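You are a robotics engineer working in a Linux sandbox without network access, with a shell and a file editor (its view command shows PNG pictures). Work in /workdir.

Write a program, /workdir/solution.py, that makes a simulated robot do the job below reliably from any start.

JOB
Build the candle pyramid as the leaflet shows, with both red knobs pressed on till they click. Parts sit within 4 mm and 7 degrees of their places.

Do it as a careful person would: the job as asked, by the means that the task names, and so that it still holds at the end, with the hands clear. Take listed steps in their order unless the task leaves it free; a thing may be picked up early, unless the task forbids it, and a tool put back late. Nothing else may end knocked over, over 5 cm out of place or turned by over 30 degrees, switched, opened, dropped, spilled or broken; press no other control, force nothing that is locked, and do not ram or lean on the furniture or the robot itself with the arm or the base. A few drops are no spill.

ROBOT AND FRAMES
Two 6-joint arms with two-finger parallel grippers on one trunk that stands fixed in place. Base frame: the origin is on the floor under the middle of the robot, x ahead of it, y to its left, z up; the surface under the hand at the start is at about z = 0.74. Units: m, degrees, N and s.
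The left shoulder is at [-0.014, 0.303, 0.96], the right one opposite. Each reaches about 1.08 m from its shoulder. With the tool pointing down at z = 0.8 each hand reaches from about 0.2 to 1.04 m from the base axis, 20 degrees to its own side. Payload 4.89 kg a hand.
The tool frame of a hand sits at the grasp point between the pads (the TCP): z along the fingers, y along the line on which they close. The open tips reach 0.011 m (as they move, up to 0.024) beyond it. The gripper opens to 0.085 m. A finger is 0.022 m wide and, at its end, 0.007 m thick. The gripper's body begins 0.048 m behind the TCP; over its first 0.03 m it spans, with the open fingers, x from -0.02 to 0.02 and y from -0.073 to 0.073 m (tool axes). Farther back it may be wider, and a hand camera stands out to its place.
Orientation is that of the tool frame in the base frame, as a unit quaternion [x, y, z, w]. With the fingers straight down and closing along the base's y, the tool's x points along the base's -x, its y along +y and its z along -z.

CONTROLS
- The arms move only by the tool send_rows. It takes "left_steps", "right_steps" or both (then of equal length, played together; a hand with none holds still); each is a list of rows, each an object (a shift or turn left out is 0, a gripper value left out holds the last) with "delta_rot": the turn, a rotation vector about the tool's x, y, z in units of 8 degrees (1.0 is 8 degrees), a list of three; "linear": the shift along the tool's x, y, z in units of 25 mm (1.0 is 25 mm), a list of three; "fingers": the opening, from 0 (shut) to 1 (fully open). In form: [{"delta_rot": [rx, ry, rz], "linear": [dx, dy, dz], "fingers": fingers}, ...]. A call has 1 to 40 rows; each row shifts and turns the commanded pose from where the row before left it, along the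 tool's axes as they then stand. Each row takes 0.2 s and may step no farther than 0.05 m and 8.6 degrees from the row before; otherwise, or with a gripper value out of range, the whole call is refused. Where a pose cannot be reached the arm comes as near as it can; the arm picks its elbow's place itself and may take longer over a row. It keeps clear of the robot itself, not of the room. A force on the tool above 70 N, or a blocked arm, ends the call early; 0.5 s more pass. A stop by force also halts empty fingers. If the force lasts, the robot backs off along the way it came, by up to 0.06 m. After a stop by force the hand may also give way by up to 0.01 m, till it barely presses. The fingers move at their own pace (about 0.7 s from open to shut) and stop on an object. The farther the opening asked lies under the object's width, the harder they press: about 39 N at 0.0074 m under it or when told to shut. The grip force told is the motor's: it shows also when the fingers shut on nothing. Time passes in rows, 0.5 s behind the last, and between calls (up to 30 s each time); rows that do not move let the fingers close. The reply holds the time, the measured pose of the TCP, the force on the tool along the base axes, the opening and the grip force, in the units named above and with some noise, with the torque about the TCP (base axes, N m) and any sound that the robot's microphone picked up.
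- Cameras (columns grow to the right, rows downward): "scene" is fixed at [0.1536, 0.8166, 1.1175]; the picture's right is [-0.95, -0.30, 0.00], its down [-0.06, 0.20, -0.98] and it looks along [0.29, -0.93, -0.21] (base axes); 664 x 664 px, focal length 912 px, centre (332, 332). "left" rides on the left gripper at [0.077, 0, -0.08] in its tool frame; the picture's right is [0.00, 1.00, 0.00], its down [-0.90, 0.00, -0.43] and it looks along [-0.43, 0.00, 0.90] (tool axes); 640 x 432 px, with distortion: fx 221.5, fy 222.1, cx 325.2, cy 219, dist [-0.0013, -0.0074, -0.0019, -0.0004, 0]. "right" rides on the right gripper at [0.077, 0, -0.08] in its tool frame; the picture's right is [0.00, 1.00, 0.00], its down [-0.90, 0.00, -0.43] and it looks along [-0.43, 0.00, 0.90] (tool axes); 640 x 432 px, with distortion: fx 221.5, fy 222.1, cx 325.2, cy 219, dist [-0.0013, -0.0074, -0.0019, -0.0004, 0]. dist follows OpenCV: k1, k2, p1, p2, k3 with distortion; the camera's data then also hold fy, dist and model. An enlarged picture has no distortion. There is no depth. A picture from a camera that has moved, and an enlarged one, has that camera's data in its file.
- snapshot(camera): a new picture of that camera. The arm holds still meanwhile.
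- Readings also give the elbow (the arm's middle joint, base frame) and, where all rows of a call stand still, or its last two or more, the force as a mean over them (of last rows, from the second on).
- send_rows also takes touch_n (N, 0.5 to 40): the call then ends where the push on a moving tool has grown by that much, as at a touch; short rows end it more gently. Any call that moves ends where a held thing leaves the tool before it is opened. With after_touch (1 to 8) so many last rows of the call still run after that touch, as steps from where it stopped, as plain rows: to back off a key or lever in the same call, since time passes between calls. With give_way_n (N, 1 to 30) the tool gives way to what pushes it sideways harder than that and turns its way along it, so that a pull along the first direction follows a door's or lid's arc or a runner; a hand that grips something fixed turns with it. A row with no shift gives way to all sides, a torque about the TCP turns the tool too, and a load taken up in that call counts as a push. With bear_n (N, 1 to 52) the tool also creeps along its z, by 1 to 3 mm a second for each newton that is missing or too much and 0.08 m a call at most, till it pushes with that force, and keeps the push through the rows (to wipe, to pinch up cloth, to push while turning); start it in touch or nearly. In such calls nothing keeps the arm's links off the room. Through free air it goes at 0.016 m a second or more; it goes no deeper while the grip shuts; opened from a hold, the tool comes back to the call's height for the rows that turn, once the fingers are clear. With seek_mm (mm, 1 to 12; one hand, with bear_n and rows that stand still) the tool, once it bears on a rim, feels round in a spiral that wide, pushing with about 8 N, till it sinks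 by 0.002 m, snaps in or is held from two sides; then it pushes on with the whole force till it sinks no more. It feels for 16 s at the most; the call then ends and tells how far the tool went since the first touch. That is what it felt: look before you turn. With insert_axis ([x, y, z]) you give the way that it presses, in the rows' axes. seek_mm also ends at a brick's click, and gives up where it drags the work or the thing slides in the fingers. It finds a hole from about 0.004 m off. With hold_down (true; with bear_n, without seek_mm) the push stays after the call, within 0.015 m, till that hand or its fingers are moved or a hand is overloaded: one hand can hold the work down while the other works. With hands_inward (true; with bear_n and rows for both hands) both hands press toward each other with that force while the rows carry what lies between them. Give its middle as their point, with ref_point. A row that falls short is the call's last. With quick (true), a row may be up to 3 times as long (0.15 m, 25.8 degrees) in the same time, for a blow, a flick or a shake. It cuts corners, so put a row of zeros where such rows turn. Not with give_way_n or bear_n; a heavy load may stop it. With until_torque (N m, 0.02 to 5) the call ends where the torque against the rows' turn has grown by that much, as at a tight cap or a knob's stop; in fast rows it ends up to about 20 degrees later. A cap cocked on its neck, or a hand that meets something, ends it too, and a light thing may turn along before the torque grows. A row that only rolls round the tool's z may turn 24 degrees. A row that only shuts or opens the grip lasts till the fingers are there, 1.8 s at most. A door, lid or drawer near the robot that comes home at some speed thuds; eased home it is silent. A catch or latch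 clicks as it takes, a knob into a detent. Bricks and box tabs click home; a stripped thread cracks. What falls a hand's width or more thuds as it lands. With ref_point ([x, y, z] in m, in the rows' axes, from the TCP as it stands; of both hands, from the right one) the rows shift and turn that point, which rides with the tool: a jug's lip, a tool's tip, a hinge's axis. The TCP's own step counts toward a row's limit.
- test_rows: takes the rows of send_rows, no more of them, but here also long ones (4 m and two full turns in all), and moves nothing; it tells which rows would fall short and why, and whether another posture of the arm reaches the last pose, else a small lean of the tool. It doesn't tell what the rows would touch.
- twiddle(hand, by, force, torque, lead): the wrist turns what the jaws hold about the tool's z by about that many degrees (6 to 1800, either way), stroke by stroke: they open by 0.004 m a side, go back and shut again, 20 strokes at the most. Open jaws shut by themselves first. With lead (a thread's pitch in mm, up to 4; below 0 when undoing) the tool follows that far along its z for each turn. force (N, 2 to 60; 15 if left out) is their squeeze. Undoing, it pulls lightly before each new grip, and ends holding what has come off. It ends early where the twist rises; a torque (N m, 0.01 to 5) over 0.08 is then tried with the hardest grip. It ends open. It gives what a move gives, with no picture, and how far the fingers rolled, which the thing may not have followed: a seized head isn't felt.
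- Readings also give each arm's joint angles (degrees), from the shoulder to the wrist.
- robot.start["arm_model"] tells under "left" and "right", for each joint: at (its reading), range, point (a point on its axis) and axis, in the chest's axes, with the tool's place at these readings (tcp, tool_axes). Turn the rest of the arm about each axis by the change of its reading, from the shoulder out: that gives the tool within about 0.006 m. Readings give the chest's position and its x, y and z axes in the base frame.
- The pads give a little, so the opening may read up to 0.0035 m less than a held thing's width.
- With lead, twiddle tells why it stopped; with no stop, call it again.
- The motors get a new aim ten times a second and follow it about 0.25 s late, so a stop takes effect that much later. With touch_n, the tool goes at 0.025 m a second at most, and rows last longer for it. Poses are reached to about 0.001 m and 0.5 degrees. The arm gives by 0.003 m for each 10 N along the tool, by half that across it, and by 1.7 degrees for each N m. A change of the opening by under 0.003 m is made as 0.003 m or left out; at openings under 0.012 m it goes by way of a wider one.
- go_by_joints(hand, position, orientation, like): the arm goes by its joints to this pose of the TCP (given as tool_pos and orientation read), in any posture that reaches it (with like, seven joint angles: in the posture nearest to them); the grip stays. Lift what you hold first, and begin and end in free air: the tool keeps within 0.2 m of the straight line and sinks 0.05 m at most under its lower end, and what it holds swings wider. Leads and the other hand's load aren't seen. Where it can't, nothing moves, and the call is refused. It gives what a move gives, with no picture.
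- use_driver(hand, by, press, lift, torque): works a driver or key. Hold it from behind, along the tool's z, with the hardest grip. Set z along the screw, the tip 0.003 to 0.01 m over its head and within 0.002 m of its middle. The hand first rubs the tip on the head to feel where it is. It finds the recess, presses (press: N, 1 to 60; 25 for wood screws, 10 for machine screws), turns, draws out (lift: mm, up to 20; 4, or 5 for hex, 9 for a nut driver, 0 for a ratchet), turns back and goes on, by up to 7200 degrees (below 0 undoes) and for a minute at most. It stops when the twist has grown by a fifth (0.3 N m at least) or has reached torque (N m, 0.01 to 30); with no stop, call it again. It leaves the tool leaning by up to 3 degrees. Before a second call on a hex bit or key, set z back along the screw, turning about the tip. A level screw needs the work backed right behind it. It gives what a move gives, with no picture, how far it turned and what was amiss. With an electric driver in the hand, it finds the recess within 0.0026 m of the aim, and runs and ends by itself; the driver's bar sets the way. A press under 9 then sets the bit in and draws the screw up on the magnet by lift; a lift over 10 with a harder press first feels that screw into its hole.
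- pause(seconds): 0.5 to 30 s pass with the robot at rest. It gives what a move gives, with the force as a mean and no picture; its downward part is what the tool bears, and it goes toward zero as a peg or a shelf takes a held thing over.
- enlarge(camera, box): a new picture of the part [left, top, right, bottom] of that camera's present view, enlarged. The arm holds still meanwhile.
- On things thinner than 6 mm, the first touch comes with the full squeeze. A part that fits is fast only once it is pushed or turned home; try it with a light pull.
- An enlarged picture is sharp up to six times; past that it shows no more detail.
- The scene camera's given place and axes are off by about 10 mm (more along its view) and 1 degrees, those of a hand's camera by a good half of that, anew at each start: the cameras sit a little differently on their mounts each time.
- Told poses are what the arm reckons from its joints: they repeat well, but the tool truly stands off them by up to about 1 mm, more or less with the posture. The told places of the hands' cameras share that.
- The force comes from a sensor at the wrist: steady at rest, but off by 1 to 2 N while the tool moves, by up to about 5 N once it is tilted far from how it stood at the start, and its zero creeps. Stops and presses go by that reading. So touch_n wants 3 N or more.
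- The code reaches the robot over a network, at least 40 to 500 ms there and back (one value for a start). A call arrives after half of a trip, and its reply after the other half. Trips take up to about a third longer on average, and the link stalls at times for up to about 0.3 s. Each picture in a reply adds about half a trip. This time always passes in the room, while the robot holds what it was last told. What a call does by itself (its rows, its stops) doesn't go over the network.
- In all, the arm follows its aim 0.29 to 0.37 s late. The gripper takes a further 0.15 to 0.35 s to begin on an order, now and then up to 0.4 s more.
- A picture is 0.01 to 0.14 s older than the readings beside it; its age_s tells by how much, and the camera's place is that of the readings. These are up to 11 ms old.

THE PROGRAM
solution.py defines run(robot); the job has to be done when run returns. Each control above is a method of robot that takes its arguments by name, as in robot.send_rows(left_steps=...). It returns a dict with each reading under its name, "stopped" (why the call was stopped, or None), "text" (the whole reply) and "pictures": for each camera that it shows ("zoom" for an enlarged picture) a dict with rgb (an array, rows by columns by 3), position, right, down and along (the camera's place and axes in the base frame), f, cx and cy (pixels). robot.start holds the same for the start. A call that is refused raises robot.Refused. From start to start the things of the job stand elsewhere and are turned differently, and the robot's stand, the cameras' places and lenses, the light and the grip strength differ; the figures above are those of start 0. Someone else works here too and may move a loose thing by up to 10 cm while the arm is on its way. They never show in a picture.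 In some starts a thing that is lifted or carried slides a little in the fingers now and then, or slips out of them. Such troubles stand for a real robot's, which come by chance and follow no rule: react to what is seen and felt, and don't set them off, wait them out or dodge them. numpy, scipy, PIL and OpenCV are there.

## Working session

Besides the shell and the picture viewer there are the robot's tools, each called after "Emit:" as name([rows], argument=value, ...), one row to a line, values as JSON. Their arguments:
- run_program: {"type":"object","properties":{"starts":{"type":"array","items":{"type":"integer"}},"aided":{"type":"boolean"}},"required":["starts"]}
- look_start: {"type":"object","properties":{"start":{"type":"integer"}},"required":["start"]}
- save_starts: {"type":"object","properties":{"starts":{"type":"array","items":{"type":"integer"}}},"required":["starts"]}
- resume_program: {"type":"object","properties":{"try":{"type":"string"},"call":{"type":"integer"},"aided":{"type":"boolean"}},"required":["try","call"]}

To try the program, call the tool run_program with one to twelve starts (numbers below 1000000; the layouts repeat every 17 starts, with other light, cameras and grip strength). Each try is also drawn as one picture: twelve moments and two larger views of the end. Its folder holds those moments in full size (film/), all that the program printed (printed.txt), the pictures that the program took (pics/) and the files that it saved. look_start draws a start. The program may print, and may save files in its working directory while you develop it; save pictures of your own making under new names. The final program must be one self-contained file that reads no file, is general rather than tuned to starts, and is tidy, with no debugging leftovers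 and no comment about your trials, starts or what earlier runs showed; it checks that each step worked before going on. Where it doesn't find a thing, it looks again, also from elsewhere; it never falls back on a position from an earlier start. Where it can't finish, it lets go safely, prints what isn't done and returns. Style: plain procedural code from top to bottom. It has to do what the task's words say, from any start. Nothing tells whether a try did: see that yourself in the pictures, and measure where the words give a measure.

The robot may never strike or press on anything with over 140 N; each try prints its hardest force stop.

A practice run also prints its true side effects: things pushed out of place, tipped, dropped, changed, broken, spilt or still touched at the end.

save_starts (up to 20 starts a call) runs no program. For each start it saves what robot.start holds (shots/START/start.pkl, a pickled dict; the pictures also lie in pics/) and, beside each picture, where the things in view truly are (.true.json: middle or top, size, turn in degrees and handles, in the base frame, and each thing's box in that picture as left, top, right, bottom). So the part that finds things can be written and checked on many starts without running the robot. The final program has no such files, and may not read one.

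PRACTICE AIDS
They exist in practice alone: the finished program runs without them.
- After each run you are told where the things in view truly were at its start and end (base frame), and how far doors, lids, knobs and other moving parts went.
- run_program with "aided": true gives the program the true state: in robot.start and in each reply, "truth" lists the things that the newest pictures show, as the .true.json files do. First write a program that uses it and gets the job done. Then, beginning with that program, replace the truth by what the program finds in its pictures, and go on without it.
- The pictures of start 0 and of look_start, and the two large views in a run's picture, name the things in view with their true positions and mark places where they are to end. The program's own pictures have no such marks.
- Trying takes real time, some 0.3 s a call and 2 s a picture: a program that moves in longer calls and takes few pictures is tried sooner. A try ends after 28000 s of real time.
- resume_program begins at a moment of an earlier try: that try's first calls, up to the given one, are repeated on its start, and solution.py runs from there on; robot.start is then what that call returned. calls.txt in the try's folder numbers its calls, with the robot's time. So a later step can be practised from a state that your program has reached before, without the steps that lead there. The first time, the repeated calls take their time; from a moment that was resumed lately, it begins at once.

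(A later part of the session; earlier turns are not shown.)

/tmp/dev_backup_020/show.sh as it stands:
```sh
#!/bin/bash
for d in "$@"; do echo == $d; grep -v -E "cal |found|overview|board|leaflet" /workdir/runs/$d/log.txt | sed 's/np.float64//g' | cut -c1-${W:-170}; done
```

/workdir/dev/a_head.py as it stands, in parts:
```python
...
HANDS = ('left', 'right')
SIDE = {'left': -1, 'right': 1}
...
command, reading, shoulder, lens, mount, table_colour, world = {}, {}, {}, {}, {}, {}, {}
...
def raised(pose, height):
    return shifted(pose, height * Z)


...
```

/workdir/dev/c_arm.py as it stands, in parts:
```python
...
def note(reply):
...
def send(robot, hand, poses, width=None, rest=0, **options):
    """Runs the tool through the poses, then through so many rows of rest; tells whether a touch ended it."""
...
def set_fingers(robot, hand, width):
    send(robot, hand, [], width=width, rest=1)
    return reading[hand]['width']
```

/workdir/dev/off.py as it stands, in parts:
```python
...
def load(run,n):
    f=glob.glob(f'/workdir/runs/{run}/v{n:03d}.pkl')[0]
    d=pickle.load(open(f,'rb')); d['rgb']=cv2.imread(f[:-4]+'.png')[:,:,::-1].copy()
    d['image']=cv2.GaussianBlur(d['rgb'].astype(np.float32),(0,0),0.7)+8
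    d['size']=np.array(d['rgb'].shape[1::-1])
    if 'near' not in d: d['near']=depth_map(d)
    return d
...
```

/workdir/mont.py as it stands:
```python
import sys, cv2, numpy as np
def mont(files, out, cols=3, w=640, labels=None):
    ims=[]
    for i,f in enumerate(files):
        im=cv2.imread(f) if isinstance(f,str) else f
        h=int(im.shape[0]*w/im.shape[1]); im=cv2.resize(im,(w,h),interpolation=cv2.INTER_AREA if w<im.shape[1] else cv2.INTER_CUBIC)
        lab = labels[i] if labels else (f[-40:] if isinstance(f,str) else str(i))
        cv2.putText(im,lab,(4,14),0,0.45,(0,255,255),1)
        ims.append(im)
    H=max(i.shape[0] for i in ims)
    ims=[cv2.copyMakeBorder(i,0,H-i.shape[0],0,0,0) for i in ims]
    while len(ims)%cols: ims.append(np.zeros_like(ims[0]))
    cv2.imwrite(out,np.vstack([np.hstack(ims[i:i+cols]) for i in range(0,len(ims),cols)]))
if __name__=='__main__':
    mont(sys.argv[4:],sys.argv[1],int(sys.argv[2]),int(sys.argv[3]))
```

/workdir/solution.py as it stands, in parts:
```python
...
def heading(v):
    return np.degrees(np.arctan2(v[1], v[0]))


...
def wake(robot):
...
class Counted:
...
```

```bash
cd /workdir/dev; cat j_build.py dev.py; cat show.sh ov.py off.py resume.sh build.sh sub.py
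```

```text
# ---------------------------------------------------------------- building

# The seats in the leaflet's order: what goes there, what it goes into or onto, its place (on the turntable, or else on
# the base) and how deep it goes (mm).
SEATS = [(('turntable',), 'base', (0, 0, -8), 10),
         *[(FIGURES, 'turntable', (x, y, 12), 7) for x, y in NICHES],
         *[(('candle',), 'base', (x, y, -11), 12.4) for x, y in CUPS],
         *[(('pillar',), 'base', (x, y, -10), 10) for x, y in POSTS],
         (('spindle',), 'turntable', (0, 0, 19), 20),
         (('beam',), 'pillar', (0, 0, 100), 22),
         *[(('knob',), 'pillar', (x, y, 112), 10) for x, y in POSTS],
         (('wheel',), 'spindle', (0, 0, 137), 14)]
# The parts that may need a push, with the height of their tops (mm).
TIGHT = {'candle': 63, 'pillar': 132, 'spindle': 140, 'knob': 21}


def open_seats():
    return [seat for seat in SEATS if all(part['seat'] != seat for part in built())]


def pose_of(seat):
    _, host, spot, _ = seat
    pose = built(host)[0]['pose'] if host == 'turntable' and built(host) else raised(world['base'], -0.008 * (host == 'turntable'))
    return frame(carry(pose, np.multiply(spot, MM)), turn(Z, heading(pose[:3, 0])))


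def home_of(part):
    """The pose in its seat that is nearest to a part's present one."""
    seat = pose_of(part['seat'])
    off = heading(part['pose'][:3, 0]) - heading(seat[:3, 0])
    return spun(seat, off - wrap(off, PERIOD[part['kind']]) if part['kind'] in PERIOD else off)


def errors_of(part):
    """How far a part's middle is beside and above its place (mm), and how far the part is turned from it (degrees)."""
    home, middle = home_of(part), middle_of(part['kind'])
    x, y, z = (carry(part['pose'], middle) - carry(home, middle)) / MM
    return np.hypot(x, y), z, np.degrees(Rotation.from_matrix((inv(home) @ part['pose'])[:3, :3]).magnitude())


def sits_well(part):
    aside, above, turned = errors_of(part)
    return aside < 2.7 and abs(above) < 2.5 and turned < 4.5


def measure_seat(robot, hand, near, seat):
    """Looks at what a seat is in or on, and gives the seat's pose."""
    host, depth, target = seat[1], seat[3] * MM, pose_of(seat)
    if host == 'base':
        measure_base(robot, hand, near, target[:3, 3] + depth * Z)
        return pose_of(seat)
    if host == 'turntable':
        if not inspect(robot, hand, near, built(host)[0], 1.5):
            raise Trouble('the turntable is not where it was')
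        return pose_of(seat)
    rods = built('pillar') if seat[0] == ('beam',) else [min(built(host), key=lambda rod: apart(rod['pose'], target))]
    tops = [measure_top(robot, hand, near, rod) for rod in rods]
    off = wrap(heading(tops[0] - tops[1]) - heading(target[:3, 0]), 180) if len(tops) == 2 else 0
    return spun(frame(np.mean(tops, 0) - depth * Z, target[:3, :3]), off)


def place(robot, part, seat):
    """Carries the held part to its seat, measures both, and puts it in."""
    hand, kind, depth = part['hand'], part['kind'], seat[3] * MM
    part['tries'] += 1
    for _ in range(3):
        turned = choose_turn(part, pose_of(seat), depth)
        over = within_reach(hand, raised(spun(pose_of(seat), turned) @ inv(part['grip']), depth + (0.05 if kind == 'beam' else 0.02)))
        fly(robot, hand, over)
        target = spun(measure_seat(robot, hand, over, seat), turned)
        if kind == 'beam':
            top = measure_top(robot, hand, over, built('spindle')[0])
        fly(robot, hand, over)
        if not measure_grip(robot, hand, part):
            raise Trouble(f'the {kind} cannot be made out in the fingers')
        if placing_risk(hand, kind, part['grip'], target, depth, 0.005, obstacles(), cKDTree(world['cloth'])) < np.inf:
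            break
    else:
        raise Trouble(f'there is no room to put the {kind} in')
    threaded = kind != 'beam' or insert(robot, part, frame(top - 0.010 * Z, target[:3, :3]), 0.010)
    if not (threaded and insert(robot, part, target, depth)):
        raise Trouble(f'the {kind} does not go in')
    part.update(seat=seat, floor=target[2, 3] + (depth if kind in SUNK else 0), clicked=clicked(), pressed=0)
    let_go(robot, part)
    part['pose'] = spun(target, -turned)


def straighten(robot, hand, part):
    """Grips a part that is askew in its seat and sets it right."""
    plan, floor = choose_grasp(part, part['pose'], 0, hands=[hand]), part['floor']
    if not plan:
        raise Trouble(f"the {part['kind']} cannot be set right")
    home = home_of(part)
    seize(robot, part, plan)
    seat = part.pop('seat')
    go(robot, hand, raised(home @ inv(part['grip']), max(0, (part['pose'] - home)[2, 3])), step=0.002, rest=2, touch_n=15)
    idle = reading[hand]['force'][2]
    go(robot, hand, raised(home @ inv(part['grip']), -0.002), step=0.002, rest=2, touch_n=7)
    unload(robot, hand, idle)
    let_go(robot, part)
    part.update(seat=seat, pose=home, floor=floor)


def secure(robot, hand, part):
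    """Looks how a part sits in its seat, and presses it home or sets it right if need be."""
    kind = part['kind']
    for _ in range(4):
        near = command[hand] if apart(command[hand], part['pose']) < 0.05 else lookout(hand, part)
        there = inspect(robot, hand, near, part, 2)
        aside, above, turned = errors_of(part)
        log('  seated', kind, there, aside, above, turned, part['clicked'])
        if not there or apart(part['pose'], home_of(part)) > 0.005 or above > part['seat'][3] - 1 or tilt(part['pose']) > 20:
            del part['seat']
            raise Trouble(f'the {kind} is not in its seat')
        if kind in TIGHT and aside < 2.7 and part['pressed'] < 2 and (above > 2 or kind == 'knob' and not part['clicked']):
            push_home(robot, hand, part)
        elif not sits_well(part):
            straighten(robot, hand, part)
        else:
            return
    raise Trouble(f'the {kind} does not sit right')


def review(robot):
    """Looks at all that is built from three sides, and sees to the parts that do not sit well."""
    hand = min(HANDS, key=lambda hand: np.linalg.norm(world['base'][:3, 3] - shoulder[hand]))
    make_room(robot, hand)
    views = list(round_base(robot, hand, ((-90, 0, 0.26), (0, 20, 0.28), (90, 0, 0.26))))
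    views = [dict(view, near=depth_map(view, built())) for view in views]
    pose, share = fit(slabs()[0], views, (2, 2, 1, 0.15, 0.15, 1))
    log('review', [v['n'] for v in views], share, (pose - world['base'])[:3, 3] / MM)
    if share < 0.4:
        raise Trouble('the base is not where it was')
    move_base(pose)
    for part in built('wheel') or sorted(built(), key=lambda part: SEATS.index(part['seat'])):
        others = [thing for thing in parts if thing is not part]
        pose, share = refit(part, [dict(view, near=depth_map(view, others)) for view in views], 2)
        log('  review', part['kind'], share, np.array(errors_of(dict(part, pose=pose))))
        if share < 0.45 or not sits_well(dict(part, pose=pose)) or part['kind'] == 'knob' and not (part['clicked'] or part['pressed'] > 1):
            try:
                secure(robot, hand, part)
            except Trouble:
                if 'seat' in part:
                    raise


def choose_way(part, seat):
    """The plan for a part, and the resting place that it leads to if the part has to be gripped anew."""
    target, depth = pose_of(seat), seat[3] * MM
    plan = choose_grasp(part, target, depth)
    if plan and plan['cost'] < 3.4:
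        return None, plan
    rest, relay = choose_relay(part, target, depth, plan['cost'] + 0.5 if plan else np.inf)
    return (rest, relay) if relay else (None, plan)


def fetch(robot, seat):
    """Takes the part that is easiest to get for a seat; gives it, and the place to lay it if it must be gripped anew."""
    def ease(part):
        plan = choose_grasp(part, pose_of(seat), seat[3] * MM)
        return plan['cost'] if plan else np.inf
    choice = [part for part in parts if part['kind'] in seat[0] and 'seat' not in part]
    if not choice:
        raise Trouble(f"no {' or '.join(seat[0])} was found")
    part, looked = min(choice, key=ease), []
    while True:
        rest, plan = choose_way(part, seat)
        hand = plan['hand'] if plan else min(HANDS, key=lambda hand: np.linalg.norm(part['pose'][:3, 3] - shoulder[hand]))
        log(part['kind'], seat[2], hand, plan and ('slant', plan['slant'], 'firm', round(plan['firm'], 1), 'cost', round(plan['cost'], 2)), 'relay' * (rest is not None))
        make_room(robot, hand)
        if hand in looked:
            break
        looked.append(hand)
        if abs(reading[hand]['width'] - 0.06) > 0.01:
            set_fingers(robot, hand, 0.06)
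        near = within_reach(hand, raised(plan['pick'], plan['rise'] + 0.01)) if plan else lookout(hand, part)
        if not inspect(robot, hand, near, part, 4):
            mistaken.append(part)
            raise Trouble(f"the {part['kind']} is not where it was")
    if not plan:
        raise Trouble(f"the {part['kind']} cannot be taken")
    failed.append((part['kind'], hand, plan['pick']))
    seize(robot, part, plan)
    go(robot, hand, raised(plan['pick'], plan['rise']), step=0.008)
    return part, rest


def fill(robot, seat):
    """Does the next step toward filling a seat."""
    part, rest = in_hand(), None
    if part and (part['tries'] > 1 or part['kind'] not in seat[0]):
        put_back(robot, part)
        review(robot)
        return
    if part:
        make_room(robot, part['hand'])
    else:
        part, rest = fetch(robot, seat)
    if rest is not None:
        set_down(robot, part, spun(rest, part['turned']))
    else:
        hand = part['hand']
        place(robot, part, seat)
        secure(robot, hand, part)
    failed[-1:] = []


def take_stock(robot, attempt):
    """Raises both hands, checks what is built, and finds all other parts."""
    for hand in HANDS:
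        retreat(robot, hand)
    views = survey(robot, attempt)
    if built() and not in_hand():
        review(robot)
    parts[:] = [part for part in parts if 'seat' in part or 'hand' in part]
    hiding = [part for part in built() if part['kind'] != 'turntable']
    find_all([dict(view, near=np.minimum(view['near'], depth_map(view, hiding))) for view in views])


def finish(robot):
    """Puts down what a hand still holds, and takes both hands clear."""
    for hand in HANDS:
        try:
            retreat(robot, hand)
            if held(hand):
                put_back(robot, held(hand))
            park(robot, hand)
        except (Trouble, robot.Refused) as trouble:
            print(f'The {hand} hand could not be put away: {trouble}.')


def run(robot):
    wake(robot)
    setbacks = []
    while len(setbacks) < 20 and setbacks.count(len(built())) < 6:
        try:
            take_stock(robot, len(setbacks))
            while open_seats():
                checkpoint()
                if open_seats()[0][0] in (('spindle',), ('wheel',)) and not in_hand():
                    review(robot)
                fill(robot, open_seats()[0])
            break
        except (Trouble, robot.Refused) as trouble:
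            log('TROUBLE', trouble)
            print(f'Setback: {trouble}.')
            setbacks.append(len(built()))
    finish(robot)
    undone = [' or '.join(seat[0]) + ' not in place' for seat in open_seats()]
    undone += [part['kind'] + ' askew' for part in built() if not sits_well(part)]
    undone += ['no click heard from a knob' for part in built('knob') if not part['clicked']]
    print('Not done: ' + ', '.join(undone) + '.' if undone else 'The pyramid is built.')

import pickle, time, os, base64, traceback
np.set_printoptions(precision=2, suppress=True, linewidth=200)
T0 = [time.time(), 0.0, 0, 0]
LAST = [None]
RESUME = None
LOGF = open('log.txt', 'w')
def heard(): return [l for l in LAST[0]['text'].split('\n') if 'heard' in l]
def log(*a):
    print(f'[{T0[1]:.0f}|{T0[3]}]', *[round(float(x), 2) if isinstance(x, (float, np.floating)) else x for x in a], file=LOGF, flush=True)
_look, _note, _run, _take_stock = look, note, run, take_stock
def note(reply):
    T0[1] = reply['time']; LAST[0] = reply; return _note(reply)
def look(robot, hand, points=None, thing=None, margin=0.012):
    v = _look(robot, hand, points, thing, margin); T0[2] += 1; v['n'] = T0[2]
    d = {k: x for k, x in v.items() if k != 'image'}
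    d.update(world={k: x for k, x in world.items() if k not in ('cloth', 'table')}, parts=[dict(p) for p in parts], table=dict(table_colour), time=T0[1], thing=thing and dict(thing), mounts=dict(mount))
    cv2.imwrite(f'v{T0[2]:03d}.png', robot.last['pictures']['zoom']['rgb'][:, :, ::-1]); pickle.dump(d, open(f'v{T0[2]:03d}.pkl', 'wb'))
    return v
STATE = ('command', 'reading', 'shoulder', 'lens', 'mount', 'table_colour', 'world', 'parts', 'failed', 'mistaken')
def checkpoint():
    pickle.dump(({k: globals()[k] for k in STATE}, T0), open(f'state{T0[3]}.pkl', 'wb'))
def take_stock(robot, attempt):
    if RESUME is None or attempt: return _take_stock(robot, attempt)
    S, t = pickle.loads(base64.b64decode(RESUME)); T0[1:] = t[1:]
    for k in S:
        if isinstance(S[k], dict): globals()[k].update(S[k])
        else: globals()[k][:] = S[k]
    for p in parts:
        if 'seat' in p: p['seat'] = next(s for s in SEATS if s[0] == p['seat'][0] and s[2][:2] == p['seat'][2][:2]); p.setdefault('clicked', False); p.setdefault('pressed', 0)
    world['calibrated'] = list(HANDS)
    note(robot.start)
class Counted:
    def __init__(s, r): s.r, s.start, s.Refused = r, r.start, r.Refused
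    def __getattr__(s, name):
        def call(**k):
            s.last = getattr(s.r, name)(**k); T0[3] += 1; return s.last
        return call
def run(robot):
    try: _run(Counted(robot))
    except Exception: log('CRASH', traceback.format_exc()); raise
    finally: log('real', time.time() - T0[0])
#!/bin/bash
# usage: show.sh run [from_time [to_time]]
echo == $1; grep -v -E "cal |found|overview|board|leaflet|carry|   grip|  shut" /workdir/runs/$1/log.txt | sed 's/np.float64//g; s/  */ /g' | awk -F'[[|]' -v a=${2:-0} -v b=${3:-99999} '$2>=a && $2<=b' | cut -c1-${W:-150}
from off import *
# usage: ov.py run n[:kind] ...  overlay of the looked-at thing (prior cyan; pose at the following view magenta)
run=sys.argv[1]; ims=[]
for a in sys.argv[2:]:
    if '_start' in a: run=a; continue
    n=int(a); v=load(run,n); th=v['thing']; im=v['rgb'][:,:,::-1].copy()
    if th: im=overlay(v,th['kind'],th['pose'],im)
    ims.append((im,f'{run[-7:]} {n} {th and th["kind"]}'))
mont([i for i,_ in ims],'/workdir/v/m.png',min(4,len(ims)),480,[l for _,l in ims])
import glob,sys,pickle,json,time
for _f in sorted(glob.glob('/workdir/dev/[a-k]_*.py')): exec(compile(open(_f).read(),_f,'exec'))
np.set_printoptions(precision=4,suppress=True,linewidth=200)
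def log(*a): print(*[round(float(x),4) if isinstance(x,(float,np.floating)) else x for x in a])
shoulder.update(left=np.array([.06,.42,.96]),right=np.array([.06,-.42,.96])); mount.update(left=CAMERA,right=CAMERA)
def load(run,n):
    f=glob.glob(f'/workdir/runs/{run}/v{n:03d}.pkl')[0]
    d=pickle.load(open(f,'rb')); d['rgb']=cv2.imread(f[:-4]+'.png')[:,:,::-1].copy()
    d['image']=cv2.GaussianBlur(d['rgb'].astype(np.float32),(0,0),0.7)+8
    d['size']=np.array(d['rgb'].shape[1::-1])
    if 'near' not in d: d['near']=depth_map(d)
    return d
def draw(view,pts,im=None,col=(0,255,0),scale=1):
    if im is None: im=cv2.resize(view['rgb'][:,:,::-1],None,fx=scale,fy=scale,interpolation=cv2.INTER_CUBIC)
    for u in project(view,pts): cv2.circle(im,tuple(np.round(((u+.5)*scale-.5)*16).astype(int).clip(-99999,99999).tolist()),12,col,-1,cv2.LINE_AA,4)
    return im
def overlay(view,kind,pose,im=None,col=(255,255,0),scale=1,others=()):
    P=carry(pose,outline(kind,carry(inv(pose),view['camera'][:3,3])/MM)[:,:3]*MM)
    return draw(view,P[in_sight(view,P)],im,col,scale)
def truth(s):
    T={}
    for c in ('scene','left','right'):
        for t in json.load(open(f'/workdir/shots/{s%17}/pics/000_{c}.true.json'))['things']: T[(t['name'],tuple(t['centre']))]=t
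    return list(T.values())
sys.path.append('/workdir')
from mont import mont
def state(run):
    d=glob.glob(f'/workdir/runs/{run}')[0]
    st=pickle.load(open(d+'/state.pkl','rb')); mount.update(st['mount']); table_colour.update(st['table']); world.clear(); world['base']=st['base']; parts.clear(); shoulder.update(st['shoulder'])
    import re
    ns=[int(x) for l in open(d+'/log.txt') if 'overview' in l for x in re.findall(r'\d+',l.split('overview')[1])]
    V=[load(run,n) for n in ns]
    for h in HANDS: learn_table_colour(h,[v for v in V if v['hand']==h])
    return V
NAMES={'thin candle':'candle','turned pillar':'pillar','wooden tree':'tree','wooden snowman':'snowman','thin spindle':'spindle','white turntable':'turntable','green beam':'beam','vane wheel':'wheel','round knob':'knob'}
MID={'candle':31.5,'pillar':66,'tree':27.5,'snowman':26.5,'spindle':70,'turntable':19.5,'beam':6,'wheel':20,'knob':10.5}
def err(s,kind,pose):
    c=carry(pose,MID[kind]*MM*Z); T=[t for t in truth(s) if NAMES.get(t['name'])==kind]
    if not T: return -1.
    return min(np.linalg.norm(c-t['centre']) for t in T)/MM
for _h in HANDS: lens[_h]=dict(f=221.5,centre=np.array([325.,219]),size=np.array([640,432])); command[_h]=frame([.4,-.6*SIDE[_h],1.06],pointing(0)); reading[_h]=dict(pose=command[_h],width=.085,squeeze=0)
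def scatter(sets,title='',W=620,H=520):
    A=np.vstack([s[0] for s in sets if len(s[0])]); lo,hi=A.min(0),A.max(0); pad=(hi-lo)*.04+1e-9; lo=lo-pad; hi=hi+pad
    im=np.full((H,W,3),255,np.uint8); f=lambda p:(int((p[0]-lo[0])/(hi[0]-lo[0])*W),int(H-(p[1]-lo[1])/(hi[1]-lo[1])*H))
    for k in (0,1):
        st=10**np.floor(np.log10((hi-lo)[k]/3)); st*=5 if (hi-lo)[k]/st>20 else 2 if (hi-lo)[k]/st>12 else 1
        for x in np.arange(np.ceil(lo[k]/st)*st,hi[k],st):
            a,b=((x,lo[1]),(x,hi[1])) if k==0 else ((lo[0],x),(hi[0],x)); cv2.line(im,f(a),f(b),(220,220,220)); cv2.putText(im,f'{x:.3g}',(f(a)[0]+2,f(a)[1]-3),0,.4,(0,0,0))
    for P,c,r in sets:
        for p in P: cv2.circle(im,f(p),r,c,-1)
    cv2.putText(im,title,(200,14),0,.55,(0,0,0)); return im
#!/bin/bash
# usage: resume.sh run call
cd /workdir/dev
python3 -c "
import base64;print('RESUME =',repr(base64.b64encode(open('/workdir/runs/$1/state$2.pkl','rb').read()).decode()))" > /tmp/resume.py
./build.sh /tmp/resume.py $3
#!/bin/bash
cd /workdir/dev
cat [a-k]_*.py dev.py $@ > ../solution.py
python3 -m py_compile ../solution.py && wc -l ../solution.py
def sub(f,a,b):
    s=open(f).read(); assert s.count(a)==1,(f,s.count(a),a); open(f,'w').write(s.replace(a,b))
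def func(f,name,new):
    import re
    s=open(f).read(); m=re.search(r'^def '+name+r'\(.*?(?=^\S|\Z)',s[s.index('def '+name+'('):].replace('\ndef ','\n\0def ').replace('\0',''),re.S|re.M)
    i=s.index('def '+name+'('); n=re.search(r'\n\n\n+(?=\S)',s[i:]); j=i+n.start() if n else len(s.rstrip())
    open(f,'w').write(s[:i]+new.strip('\n')+s[j:])
```

```bash
cd /workdir; W=170 dev/show.sh 021_start5 130 420; ls runs/021_start5 | grep -v -E "^v[0-9]" | head -30
```

```text
== 021_start5
[131|90] base [24, 25] share 0.94 moved [ 0.07 -0.26 0.43] -0.06 0.05
[143|99] lower [ 0.17 0.24 -0.14] [ 0. -0.3 0.9] True []
[149|107] inspect turntable [27, 28] share 0.7 moved [-0.03 0.15 -0.03] at [0.63 0.21 0.75] tilt 0.25
[149|107] seated turntable True 0.19 -0.03 6.88 False
[172|126] inspect turntable [29, 30] share 0.69 moved [-0.76 -0.2 0.36] at [0.63 0.21 0.75] tilt 0.25
[172|126] seated turntable True 0.81 0.36 0.43 False
[172|126] tree (0, 33, 12) left ('slant', (-52.5), 'firm', (6.6), 'cost', (2.39)) 
[180|133] inspect tree [31, 32] share 0.78 moved [1.98 0.94 0.4 ] at [0.36 0.27 0.76] tilt 99.54
[180|133] tree (0, 33, 12) left ('slant', (-52.5), 'firm', (6.7), 'cost', (2.28)) 
[204|149] lost stopped in row 4 (left hand): the held thing left the tool; the commanded pose is now the measured one 0.0 [0.64 0.17 0.88] ['heard: thud']
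[204|149] TROUBLE the tree slipped out of the fingers
[241|179] find base 0.78 0.81 [0.63 0.21 0.76] -50.02
[253|188] review [42, 43, 44] 0.96 [-0.13 0.36 -0.14]
[253|188] review turntable 0.71 [0.54 0.19 1.52]
[253|188] snowman (0, 33, 12) left ('slant', (-52.5), 'firm', (7.1), 'cost', (2.52)) 
[277|194] inspect snowman [45, 46] share 0.61 moved [0.98 3.83 0.51] at [0.47 0.2 0.76] tilt 98.59
[277|194] snowman (0, 33, 12) left ('slant', (-52.5), 'firm', (7.6), 'cost', (2.24)) 
[295|208] inspect turntable [47, 48] share 0.75 moved [ 0.49 -0.55 -0.16] at [0.63 0.21 0.75] tilt 0.09
[307|217] lower [0.55 0.47 0.74] [ 1.4 -3. 2.1] True []
[314|225] inspect snowman [50, 51] share 0.5 moved [ 0.28 0.39 -0.14] at [0.66 0.23 0.76] tilt 0.47
[318|231] near 0.65 [(0.65, 0), (0.27, 46), (0.26, 52), (0.17, 101), (0.15, 120)]
[318|231] again snowman [52, 53] share 0.65 moved [ 0.49 0.49 -0.28] tilt 0.1
[318|231] seated snowman True 0.7 -0.28 0.1 False
[318|231] tree (0, -33, 12) right None 
[357|239] inspect tree [54, 55] share 0.71 moved [-0.87 4.19 1.19] at [ 0.73 -0.12 0.76] tilt 99.6
[357|239] tree (0, -33, 12) right None 
[357|239] TROUBLE the tree cannot be taken
[418|267] find base 0.84 0.77 [0.63 0.21 0.76] -49.97
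calls.txt
film
film.png
log.txt
pics
printed.txt
solution.py
state126.pkl
state188.pkl
state231.pkl
state276.pkl
state320.pkl
state364.pkl
state408.pkl
state452.pkl
state67.pkl
```

```bash
cd /workdir; W=170 dev/show.sh 021_start10 90 420
```

```text
== 021_start10
[112|73] inspect turntable [22, 23] share 0.77 moved [-1.43 -0.99 -0.83] at [ 0.77 -0.13 0.75] tilt 0.2
[112|73] turntable (0, 0, -8) left ('slant', (-7.5), 'firm', (10.6), 'cost', (0.08)) 
[132|90] base [24, 25] share 0.7 moved [ 0.07 -0.35 -0.71] 0.13 0.0
[143|99] lower [0.04 0.15 6.16] [ 0.4 -0.8 0.4] True []
[149|107] inspect turntable [27, 28] share 0.7 moved [-0.14 -0.56 0.2 ] at [0.64 0.06 0.75] tilt 0.36
[149|107] seated turntable True 0.53 0.2 1.43 False
[149|107] tree (0, 33, 12) left ('slant', (-52.5), 'firm', (6.6), 'cost', (2.57)) 
[158|114] inspect tree [29, 30] share 0.85 moved [ 0.85 0.74 -1.32] at [0.34 0.18 0.75] tilt 99.01
[158|114] tree (0, 33, 12) left ('slant', (-52.5), 'firm', (5.7), 'cost', (2.48)) 
[180|131] inspect turntable [31, 32] share 0.77 moved [-0.36 1.03 0.22] at [0.64 0.06 0.75] tilt 0.32
[191|140] lower [-0.14 0.24 1.86] [-0.9 -0.3 4.8] True []
[198|148] inspect tree [34, 35] share 0.1 moved [ 0.39 4.86 -0.53] at [0.66 0.09 0.76] tilt 0.91
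[202|154] near 0.33 [(0.16, 105), (0.16, 77), (0.14, 83), (0.13, 145), (0.13, 114)]
[202|154] again tree [36, 37] share 0.16 moved [-29.75 -57.6 31.16] tilt 76.95
[202|154] seated tree False 0.0 0.0 0.0 False
[202|154] TROUBLE the tree is not in its seat
[244|184] find base 0.9 0.85 [0.64 0.06 0.76] -32.89
[255|193] review [46, 47, 48] 0.97 [-0.07 0.26 0.11]
[255|193] review turntable 0.89 [ 0.4 -0.01 3.89]
[255|193] snowman (0, 33, 12) left ('slant', (-45.0), 'firm', (5.0), 'cost', (3.17)) 
[278|199] inspect snowman [49, 50] share 0.6 moved [-1.5 0.9 -1.13] at [0.5 0.09 0.75] tilt 98.59
[278|199] snowman (0, 33, 12) left ('slant', (-45.0), 'firm', (4.4), 'cost', (3.33)) 
[300|216] inspect turntable [51, 52] share 0.43 moved [ 1.27 -0.79 -0.28] at [0.64 0.06 0.75] tilt 0.17
[304|222] near 0.8 [(0.8, 0), (0.79, 0), (0.79, 0), (0.79, 0), (0.24, 20)]
[304|222] again turntable [53, 54] share 0.8 moved [ 1.28 -0.72 -0.65] tilt 0.36
[318|231] lower [ 0.46 -0.52 3.82] [ 2.5 -0.1 -0.3] True []
[325|239] inspect snowman [56, 57] share 0.51 moved [ 0.09 -0.62 0.13] at [0.66 0.08 0.76] tilt 0.29
[329|245] near 0.48 [(0.64, 1), (0.21, 41), (0.2, 134), (0.16, 89), (0.15, 138)]
[329|245] again snowman [58, 59] share 0.64 moved [-0.14 -0.95 0.27] tilt 0.55
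[329|245] seated snowman True 0.71 0.26 0.55 False
[329|245] tree (0, -33, 12) left None 
[366|252] inspect tree [60, 61] share 0.06 moved [ 2.23 -8.21 -0.71] at [0.67 0.11 0.76] tilt 39.22
[370|258] near 0.38 [(0.15, 135), (0.15, 61), (0.15, 32), (0.12, 14), (0.11, 90)]
[370|258] again tree [62, 63] share 0.15 moved [28.68 37.37 31.79] tilt 31.98
[370|258] TROUBLE the tree is not where it was
[409|287] find base 0.94 0.87 [0.64 0.06 0.76] -32.82
[419|296] review [72, 73, 74] 0.97 [ 0.12 -0.09 0.13]
[419|296] review turntable 0.86 [ 0.6 -0.08 9.83]
```

```bash
cd /workdir; grep -E "^\[(1[5-9][0-9]|20[0-9])\|" runs/021_start10/log.txt | sed 's/np.float64//g; s/  */ /g' | cut -c1-200; sed -n 125,150p runs/021_start10/calls.txt | cut -c1-200; cd dev; python3 ov.py 021_start10 29 30 31 32 33 34 35 36
```

```text
[158|114] inspect tree [29, 30] share 0.85 moved [ 0.85 0.74 -1.32] at [0.34 0.18 0.75] tilt 99.01
[158|114] tree (0, 33, 12) left ('slant', (-52.5), 'firm', (5.7), 'cost', (2.48)) 
[170|122] shut 25.3 [ 4.3 -0.1 -1.9] [-0.84 0.39 0.06]
[172|124] carry [[0.32, 0.16, 0.8], [0.32, 0.16, 0.84], [0.66, 0.1, 0.84], [0.66, 0.1, 0.82]]
[180|131] inspect turntable [31, 32] share 0.77 moved [-0.36 1.03 0.22] at [0.64 0.06 0.75] tilt 0.32
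[182|134] grip 33 0.61 0.99
[182|134] grip 33 share 0.99 shift [-0.43 -0.4 0.38] foot [-0.73 0.27 0.39] turn [-1.15 -0.57 -0. ]
[191|140] lower [-0.14 0.24 1.86] [-0.9 -0.3 4.8] True []
[198|148] inspect tree [34, 35] share 0.1 moved [ 0.39 4.86 -0.53] at [0.66 0.09 0.76] tilt 0.91
[202|154] near 0.33 [(0.16, 105), (0.16, 77), (0.14, 83), (0.13, 145), (0.13, 114)]
[202|154] again tree [36, 37] share 0.16 moved [-29.75 -57.6 31.16] tilt 76.95
[202|154] seated tree False 0.0 0.0 0.0 False
[202|154] TROUBLE the tree is not in its seat
125 176.6 s send_rows
126 176.8 s test_rows
127 178.3 s send_rows
128 178.4 s enlarge
129 178.6 s test_rows
130 180.1 s send_rows
131 180.2 s enlarge
132 180.8 s test_rows
133 182.3 s send_rows
134 182.4 s enlarge
135 183.6 s send_rows
136 184.9 s send_rows
137 186.2 s send_rows
138 187.5 s send_rows
139 189.0 s send_rows
140 191.2 s send_rows
141 192.7 s send_rows
142 194.8 s send_rows
143 195.0 s test_rows
144 196.3 s send_rows
145 196.3 s enlarge
146 196.6 s test_rows
147 197.9 s send_rows
148 198.0 s enlarge
149 198.6 s test_rows
150 200.1 s send_rows
```

View /workdir/v/m.png

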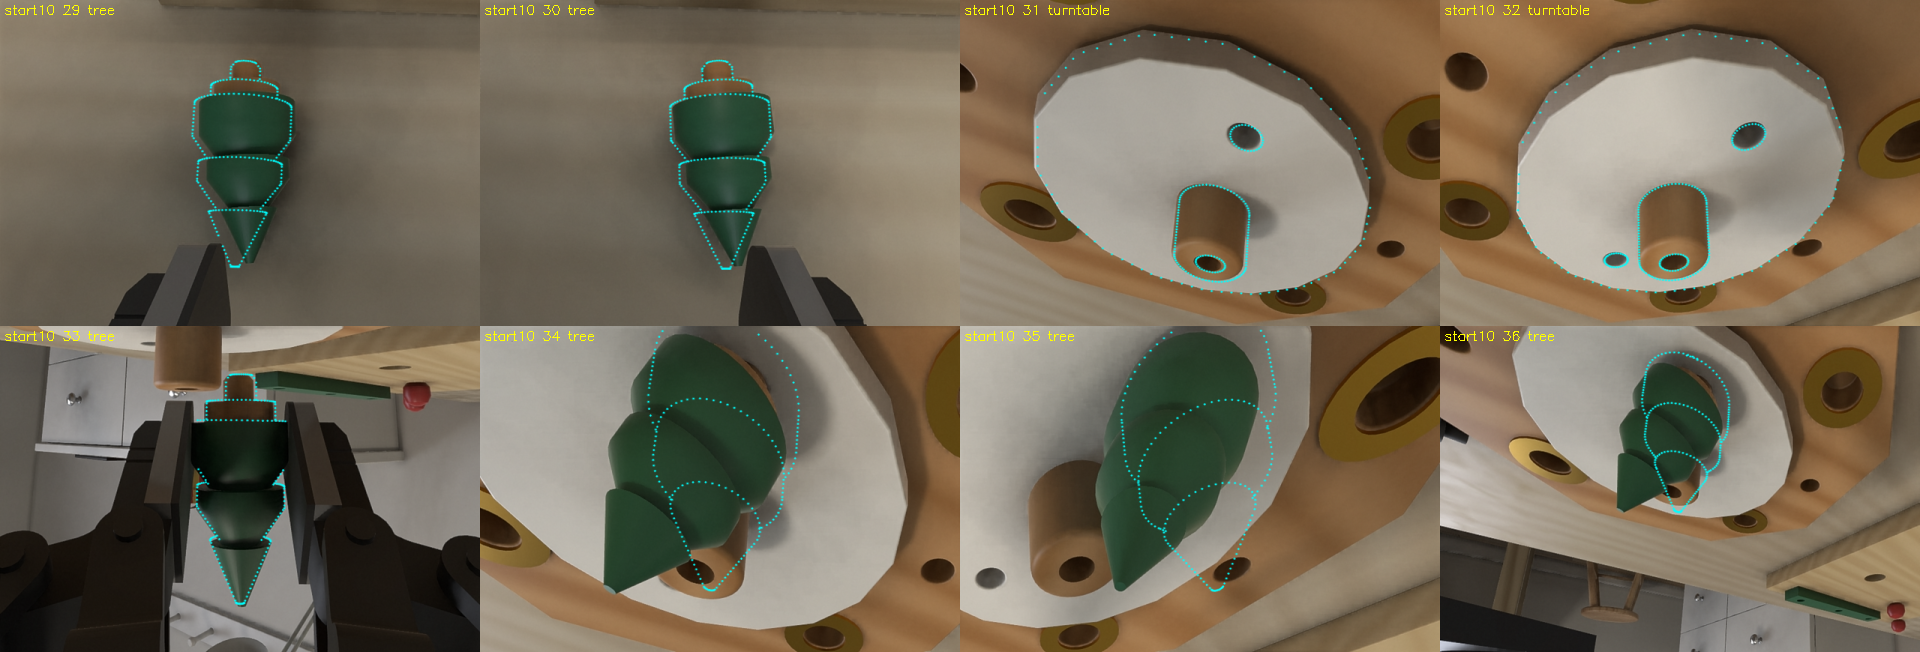

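```bash
cd /workdir/dev; cat > /tmp/peek.py <<'E'
def run(robot):
    r = Counted(robot)
    wake(r)
    for hand in ('left',):
        p = r.enlarge(camera=hand, box=[220, 120, 430, 330])['pictures']['zoom']
        cv2.imwrite('peek_hand.png', p['rgb'][:, :, ::-1])
    p = r.snapshot(camera='scene')['pictures']['scene']
    q = np.array([0.66, 0.09, 0.79]) - p['position']
    u = p['cx'] + p['f'] * (q @ p['right']) / (q @ p['along']); v = p['cy'] + p['f'] * (q @ p['down']) / (q @ p['along'])
    p = r.enlarge(camera='scene', box=[int(u - 70), int(v - 70), int(u + 70), int(v + 70)])['pictures']['zoom']
    cv2.imwrite('peek_scene.png', p['rgb'][:, :, ::-1])
    print(robot.start['text'])
E
cp ../solution.py /tmp/solution_021.py; ./build.sh /tmp/peek.py; python3 ov.py 021_start5 54 55 >/dev/null; cat > t25.py <<'E'
from off import *
def loadstate(run,call):
    S,t=pickle.load(open(f'/workdir/runs/{run}/state{call}.pkl','rb'))
    for k in S:
        if isinstance(S[k],dict): globals()[k].clear(); globals()[k].update(S[k])
        else: globals()[k][:]=S[k]
if __name__=='__main__':
    import off
    S,t=pickle.load(open(f'/workdir/runs/021_start5/state276.pkl','rb'))
    for p in S['parts']: print(p['kind'],p['pose'][:3,3],p['pose'][:3,2],'seat' in p)
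    for k in ('base','small board','large board','leaflet'): print(k,S['world'][k][:3,3],heading(S['world'][k][:3,0]))
E
python3 t25.py
```

```text
1761 ../solution.py
turntable [0.6293 0.209  0.7525] [-0.0018 -0.0003  1.    ] True
snowman [0.6552 0.2304 0.7642] [-0.002   0.0023  1.    ] True
beam [ 0.7415 -0.0815  0.7581] [ 0.0093 -0.0095  0.9999] False
candle [0.463  0.3998 0.747 ] [-0.0037 -0.0015  1.    ] False
candle [0.509  0.3478 0.7467] [-0.0031 -0.0038  1.    ] False
candle [0.4681 0.3116 0.7468] [-0.0045 -0.0038  1.    ] False
candle [0.4212 0.3634 0.7453] [0.0206 0.0121 0.9997] False
knob [ 0.855  -0.1714  0.7578] [-0.0009 -0.0004  1.    ] False
knob [ 0.8738 -0.1171  0.7578] [0.     0.0013 1.    ] False
wheel [0.908  0.0065 0.7579] [-0.0018  0.0024  1.    ] False
spindle [0.5293 0.4124 0.7472] [0.0005 0.0008 1.    ] False
pillar [0.5693 0.368  0.7484] [-0.0071  0.0001  1.    ] False
pillar [0.4895 0.4573 0.7479] [0.0046 0.0022 1.    ] False
tree [ 0.7306 -0.1164  0.7561] [-0.8554  0.4938 -0.1564] False
base [0.6295 0.2097 0.7603] -49.588576805770565
small board [0.4662 0.3565 0.758 ] 131.4364380767338
large board [ 0.8376 -0.0061  0.758 ] 142.05309325240287
leaflet [ 0.4288 -0.3377  0.74  ] 87.12048942996535
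```

Emit:
resume_program(try="runs/021_start10", call=140)

```text
start 10: the program crashed; ended at 191 s after 0 calls; force stops 0; side effects: pyramid tree is still touched; pyramid turntable is still touched; picture: runs/022_start10/film.png
truly, at the start (base frame, m): pyramid base middle [0.642, 0.056, 0.751], turned -33.0 degrees; thin candle middle [0.436, 0.244, 0.778], turned -47.0 degrees; thin candle middle [0.484, 0.193, 0.778], turned -47.0 degrees; thin candle middle [0.476, 0.283, 0.778], turned -47.0 degrees; thin candle middle [0.524, 0.232, 0.778], turned -47.0 degrees; turned pillar middle [0.5, 0.34, 0.814], turned -47.0 degrees; turned pillar middle [0.583, 0.253, 0.814], turned -47.0 degrees; wooden tree middle [0.324, 0.158, 0.751], turned -32.0 degrees; wooden snowman middle [0.518, 0.07, 0.751], turned -152.0 degrees; thin spindle middle [0.542, 0.296, 0.817], turned -47.0 degrees; white turntable middle [0.771, -0.131, 0.767], turned -45.0 degrees; green beam middle [0.741, -0.218, 0.764], turned -45.0 degrees; vane wheel middle [0.977, -0.187, 0.778], turned -90.0 degrees; round knob middle [0.821, -0.23, 0.768], turned 135.0 degrees; round knob middle [0.855, -0.331, 0.768], turned -101.0 degrees; green t-shirt middle [0.614, 0.416, 0.775], its own corners (two of the hem, then the upper outer ends) [[0.56, 0.332, 0.742], [0.634, 0.386, 0.741], [0.715, 0.417, 0.741], [0.521, 0.461, 0.741]], the middle of its top edge [0.655, 0.512, 0.748], 22% lying open
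truly, at the end (base frame, m): pyramid base middle [0.642, 0.056, 0.751], turned -33.0 degrees; thin candle middle [0.436, 0.244, 0.778], turned -47.0 degrees; thin candle middle [0.484, 0.193, 0.778], turned -47.0 degrees; thin candle middle [0.476, 0.283, 0.778], turned -47.0 degrees; thin candle middle [0.524, 0.232, 0.778], turned -47.0 degrees; turned pillar middle [0.5, 0.34, 0.814], turned -47.0 degrees; turned pillar middle [0.583, 0.253, 0.814], turned -47.0 degrees; wooden tree middle [0.659, 0.084, 0.793], turned -46.0 degrees; wooden snowman middle [0.518, 0.07, 0.751], turned -152.0 degrees; thin spindle middle [0.542, 0.296, 0.817], turned -47.0 degrees; white turntable middle [0.642, 0.056, 0.772], turned -31.0 degrees; green beam middle [0.741, -0.218, 0.764], turned -45.0 degrees; vane wheel middle [0.977, -0.187, 0.778], turned -90.0 degrees; round knob middle [0.821, -0.23, 0.768], turned 135.0 degrees; round knob middle [0.855, -0.331, 0.768], turned -101.0 degrees; pyramid leaflet middle [0.849, 0.216, 0.873], turned -49.0 degrees
Traceback (most recent call last):
  File "solution.py", line 1752, in run
    wake(r)
    ~~~~^^^
  File "solution.py", line 1130, in wake
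    picture = robot.start['pictures'][hand]
              ~~~~~~~~~~~~~~~~~~~~~~~^^^^^^
KeyError: 'left'
```

```bash
cd /workdir/dev; cat > /tmp/peek.py <<'E'
def run(robot):
    r = Counted(robot)
    note(r.start)
    def shots(tag):
        p = r.enlarge(camera='left', box=[220, 100, 430, 310])['pictures']['zoom']
        cv2.imwrite(f'peek_hand{tag}.png', p['rgb'][:, :, ::-1])
        p = r.snapshot(camera='scene')['pictures']['scene']
        q = np.array([0.66, 0.09, 0.79]) - p['position']
        u = p['cx'] + p['f'] * (q @ p['right']) / (q @ p['along']); v = p['cy'] + p['f'] * (q @ p['down']) / (q @ p['along'])
        p = r.enlarge(camera='scene', box=[int(u - 70), int(v - 70), int(u + 70), int(v + 70)])['pictures']['zoom']
        cv2.imwrite(f'peek_scene{tag}.png', p['rgb'][:, :, ::-1])
    shots(0)
    command['left'] = reading['left']['pose']
    for h in HANDS: shoulder[h] = np.array([.06, -.42 * SIDE[h], .96])
    set_fingers(r, 'left', 0.038); print(reading['left']); shots(1)
    send(r, 'left', [raised(command['left'], 0.01)]); print(reading['left']['force']); shots(2)
    send(r, 'left', [raised(command['left'], 0.01)]); print(reading['left']['force']); shots(3)
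E
./build.sh /tmp/peek.py
```

```text
1766 ../solution.py
```

Emit:
resume_program(try="runs/021_start10", call=140)

```text
start 10: the program ran to its end; ended at 196 s after 15 calls; force stops 0; side effects: none; picture: runs/023_start10/film.png
truly, at the start (base frame, m): pyramid base middle [0.642, 0.056, 0.751], turned -33.0 degrees; thin candle middle [0.436, 0.244, 0.778], turned -47.0 degrees; thin candle middle [0.484, 0.193, 0.778], turned -47.0 degrees; thin candle middle [0.476, 0.283, 0.778], turned -47.0 degrees; thin candle middle [0.524, 0.232, 0.778], turned -47.0 degrees; turned pillar middle [0.5, 0.34, 0.814], turned -47.0 degrees; turned pillar middle [0.583, 0.253, 0.814], turned -47.0 degrees; wooden tree middle [0.324, 0.158, 0.751], turned -32.0 degrees; wooden snowman middle [0.518, 0.07, 0.751], turned -152.0 degrees; thin spindle middle [0.542, 0.296, 0.817], turned -47.0 degrees; white turntable middle [0.771, -0.131, 0.767], turned -45.0 degrees; green beam middle [0.741, -0.218, 0.764], turned -45.0 degrees; vane wheel middle [0.977, -0.187, 0.778], turned -90.0 degrees; round knob middle [0.821, -0.23, 0.768], turned 135.0 degrees; round knob middle [0.855, -0.331, 0.768], turned -101.0 degrees; green t-shirt middle [0.614, 0.416, 0.775], its own corners (two of the hem, then the upper outer ends) [[0.56, 0.332, 0.742], [0.634, 0.386, 0.741], [0.715, 0.417, 0.741], [0.521, 0.461, 0.741]], the middle of its top edge [0.655, 0.512, 0.748], 22% lying open
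truly, at the end (base frame, m): pyramid base middle [0.642, 0.056, 0.751], turned -33.0 degrees; thin candle middle [0.436, 0.244, 0.778], turned -47.0 degrees; thin candle middle [0.484, 0.193, 0.778], turned -47.0 degrees; thin candle middle [0.476, 0.283, 0.778], turned -47.0 degrees; thin candle middle [0.524, 0.232, 0.778], turned -47.0 degrees; turned pillar middle [0.5, 0.34, 0.814], turned -47.0 degrees; turned pillar middle [0.583, 0.253, 0.814], turned -47.0 degrees; wooden tree middle [0.666, 0.122, 0.772], turned 151.0 degrees; wooden snowman middle [0.518, 0.07, 0.751], turned -152.0 degrees; thin spindle middle [0.542, 0.296, 0.817], turned -47.0 degrees; white turntable middle [0.642, 0.056, 0.771], turned -29.0 degrees; green beam middle [0.741, -0.218, 0.764], turned -45.0 degrees; vane wheel middle [0.977, -0.187, 0.778], turned -90.0 degrees; round knob middle [0.821, -0.23, 0.768], turned 135.0 degrees; round knob middle [0.855, -0.331, 0.768], turned -101.0 degrees; pyramid leaflet middle [0.849, 0.216, 0.873], turned -49.0 degrees
{'pose': array([[ 0.03,  1.  , -0.01,  0.66],
       [ 0.62, -0.02, -0.79,  0.1 ],
       [-0.79,  0.02, -0.62,  0.79],
       [ 0.  ,  0.  ,  0.  ,  1.  ]]), 'width': 0.0381, 'squeeze': 0.1, 'force': array([-1.4, -0.3,  3.7])}
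[-1.5  0.   3.2]
[-1.3 -0.6  3.6]
```

```bash
cd /workdir; python3 -c "
import cv2,sys
from mont import mont
ims=[cv2.imread(f'runs/023_start10/peek_{k}{i}.png') for k in ('hand','scene') for i in range(4)]
mont(ims,'v/m.png',4,480,[f'{k}{i}' for k in ('hand','scene') for i in range(4)])"
```

```text
(no output)
```

View /workdir/v/m.png

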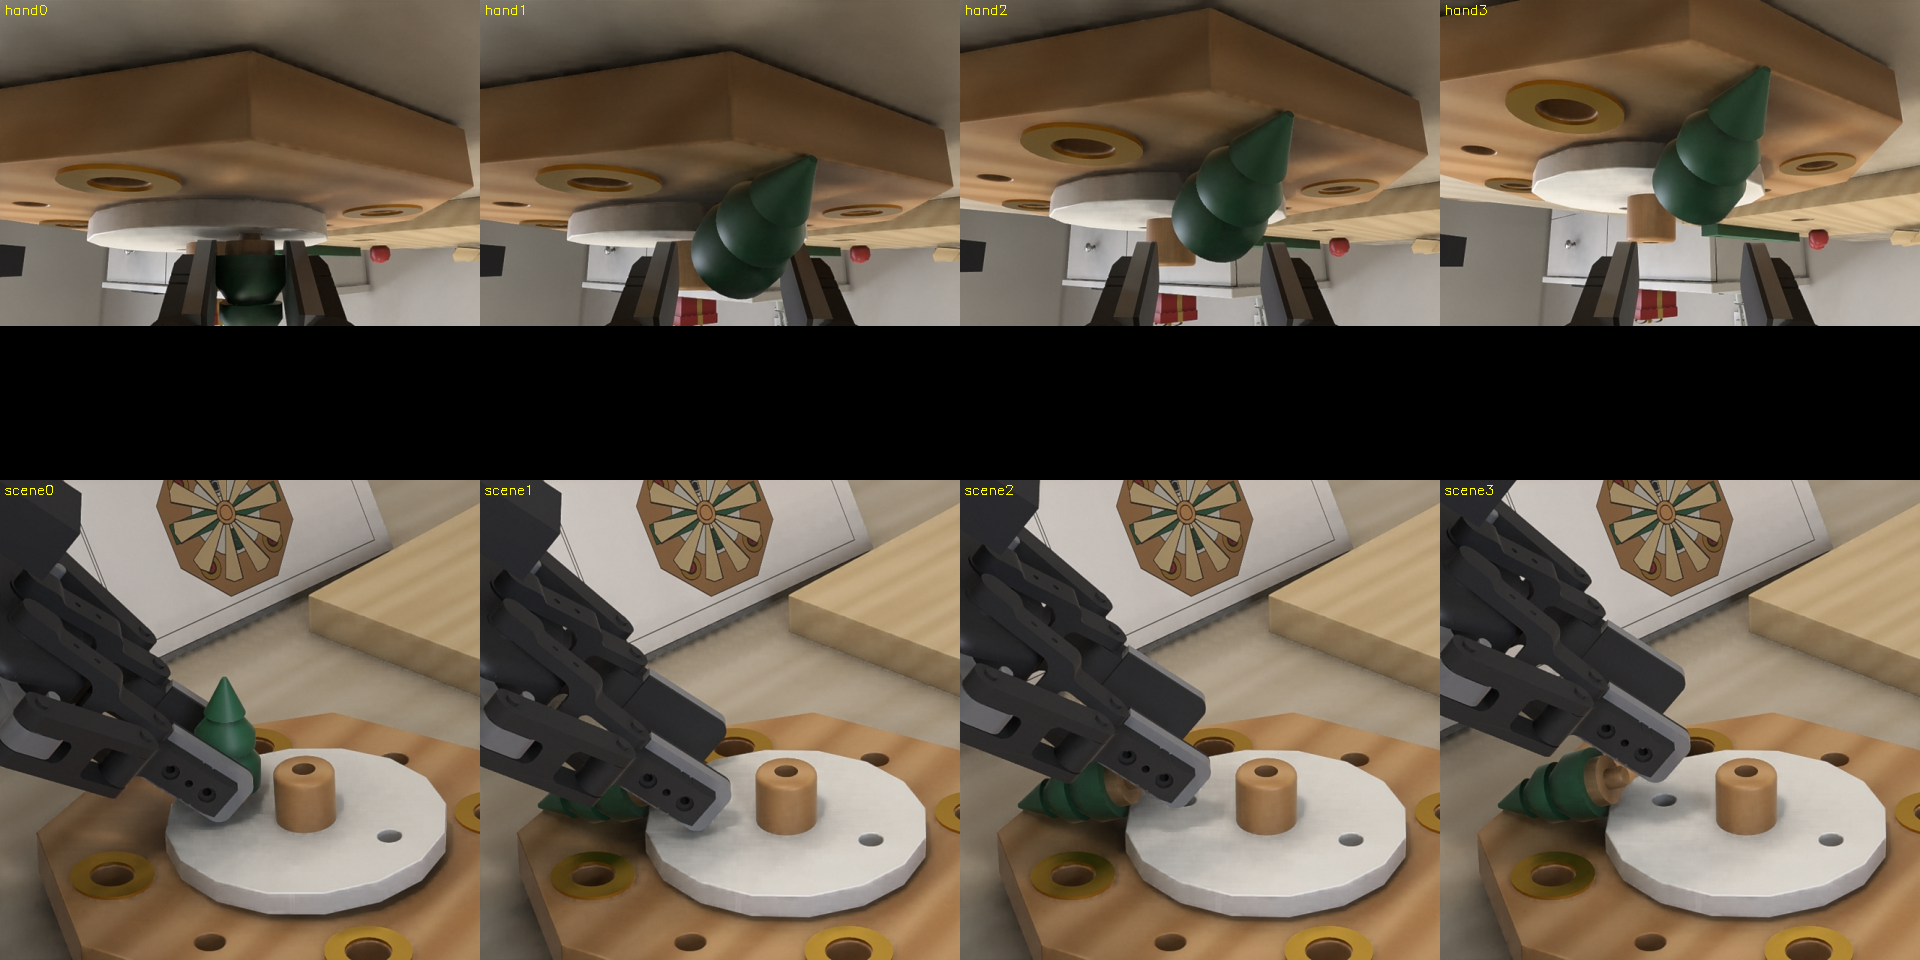

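```bash
cd /workdir; python3 -c "
import cv2,sys
from mont import mont
a=cv2.imread('runs/023_start10/peek_hand0.png'); print(a.shape); h,w=a.shape[:2]
a=cv2.resize(a[int(h*.5):,int(w*.3):int(w*.75)],None,fx=3,fy=3,interpolation=cv2.INTER_CUBIC)
a=(255*(a/255.)**0.6).astype('uint8')
b=cv2.imread('runs/023_start10/peek_scene0.png'); h,w=b.shape[:2]
b=cv2.resize(b[int(h*.35):int(h*.85),int(w*.25):int(w*.75)],None,fx=2.5,fy=2.5,interpolation=cv2.INTER_CUBIC)
mont([a,b],'v/m.png',2,860,['a','b'])"
```

```text
(435, 640, 3)
```

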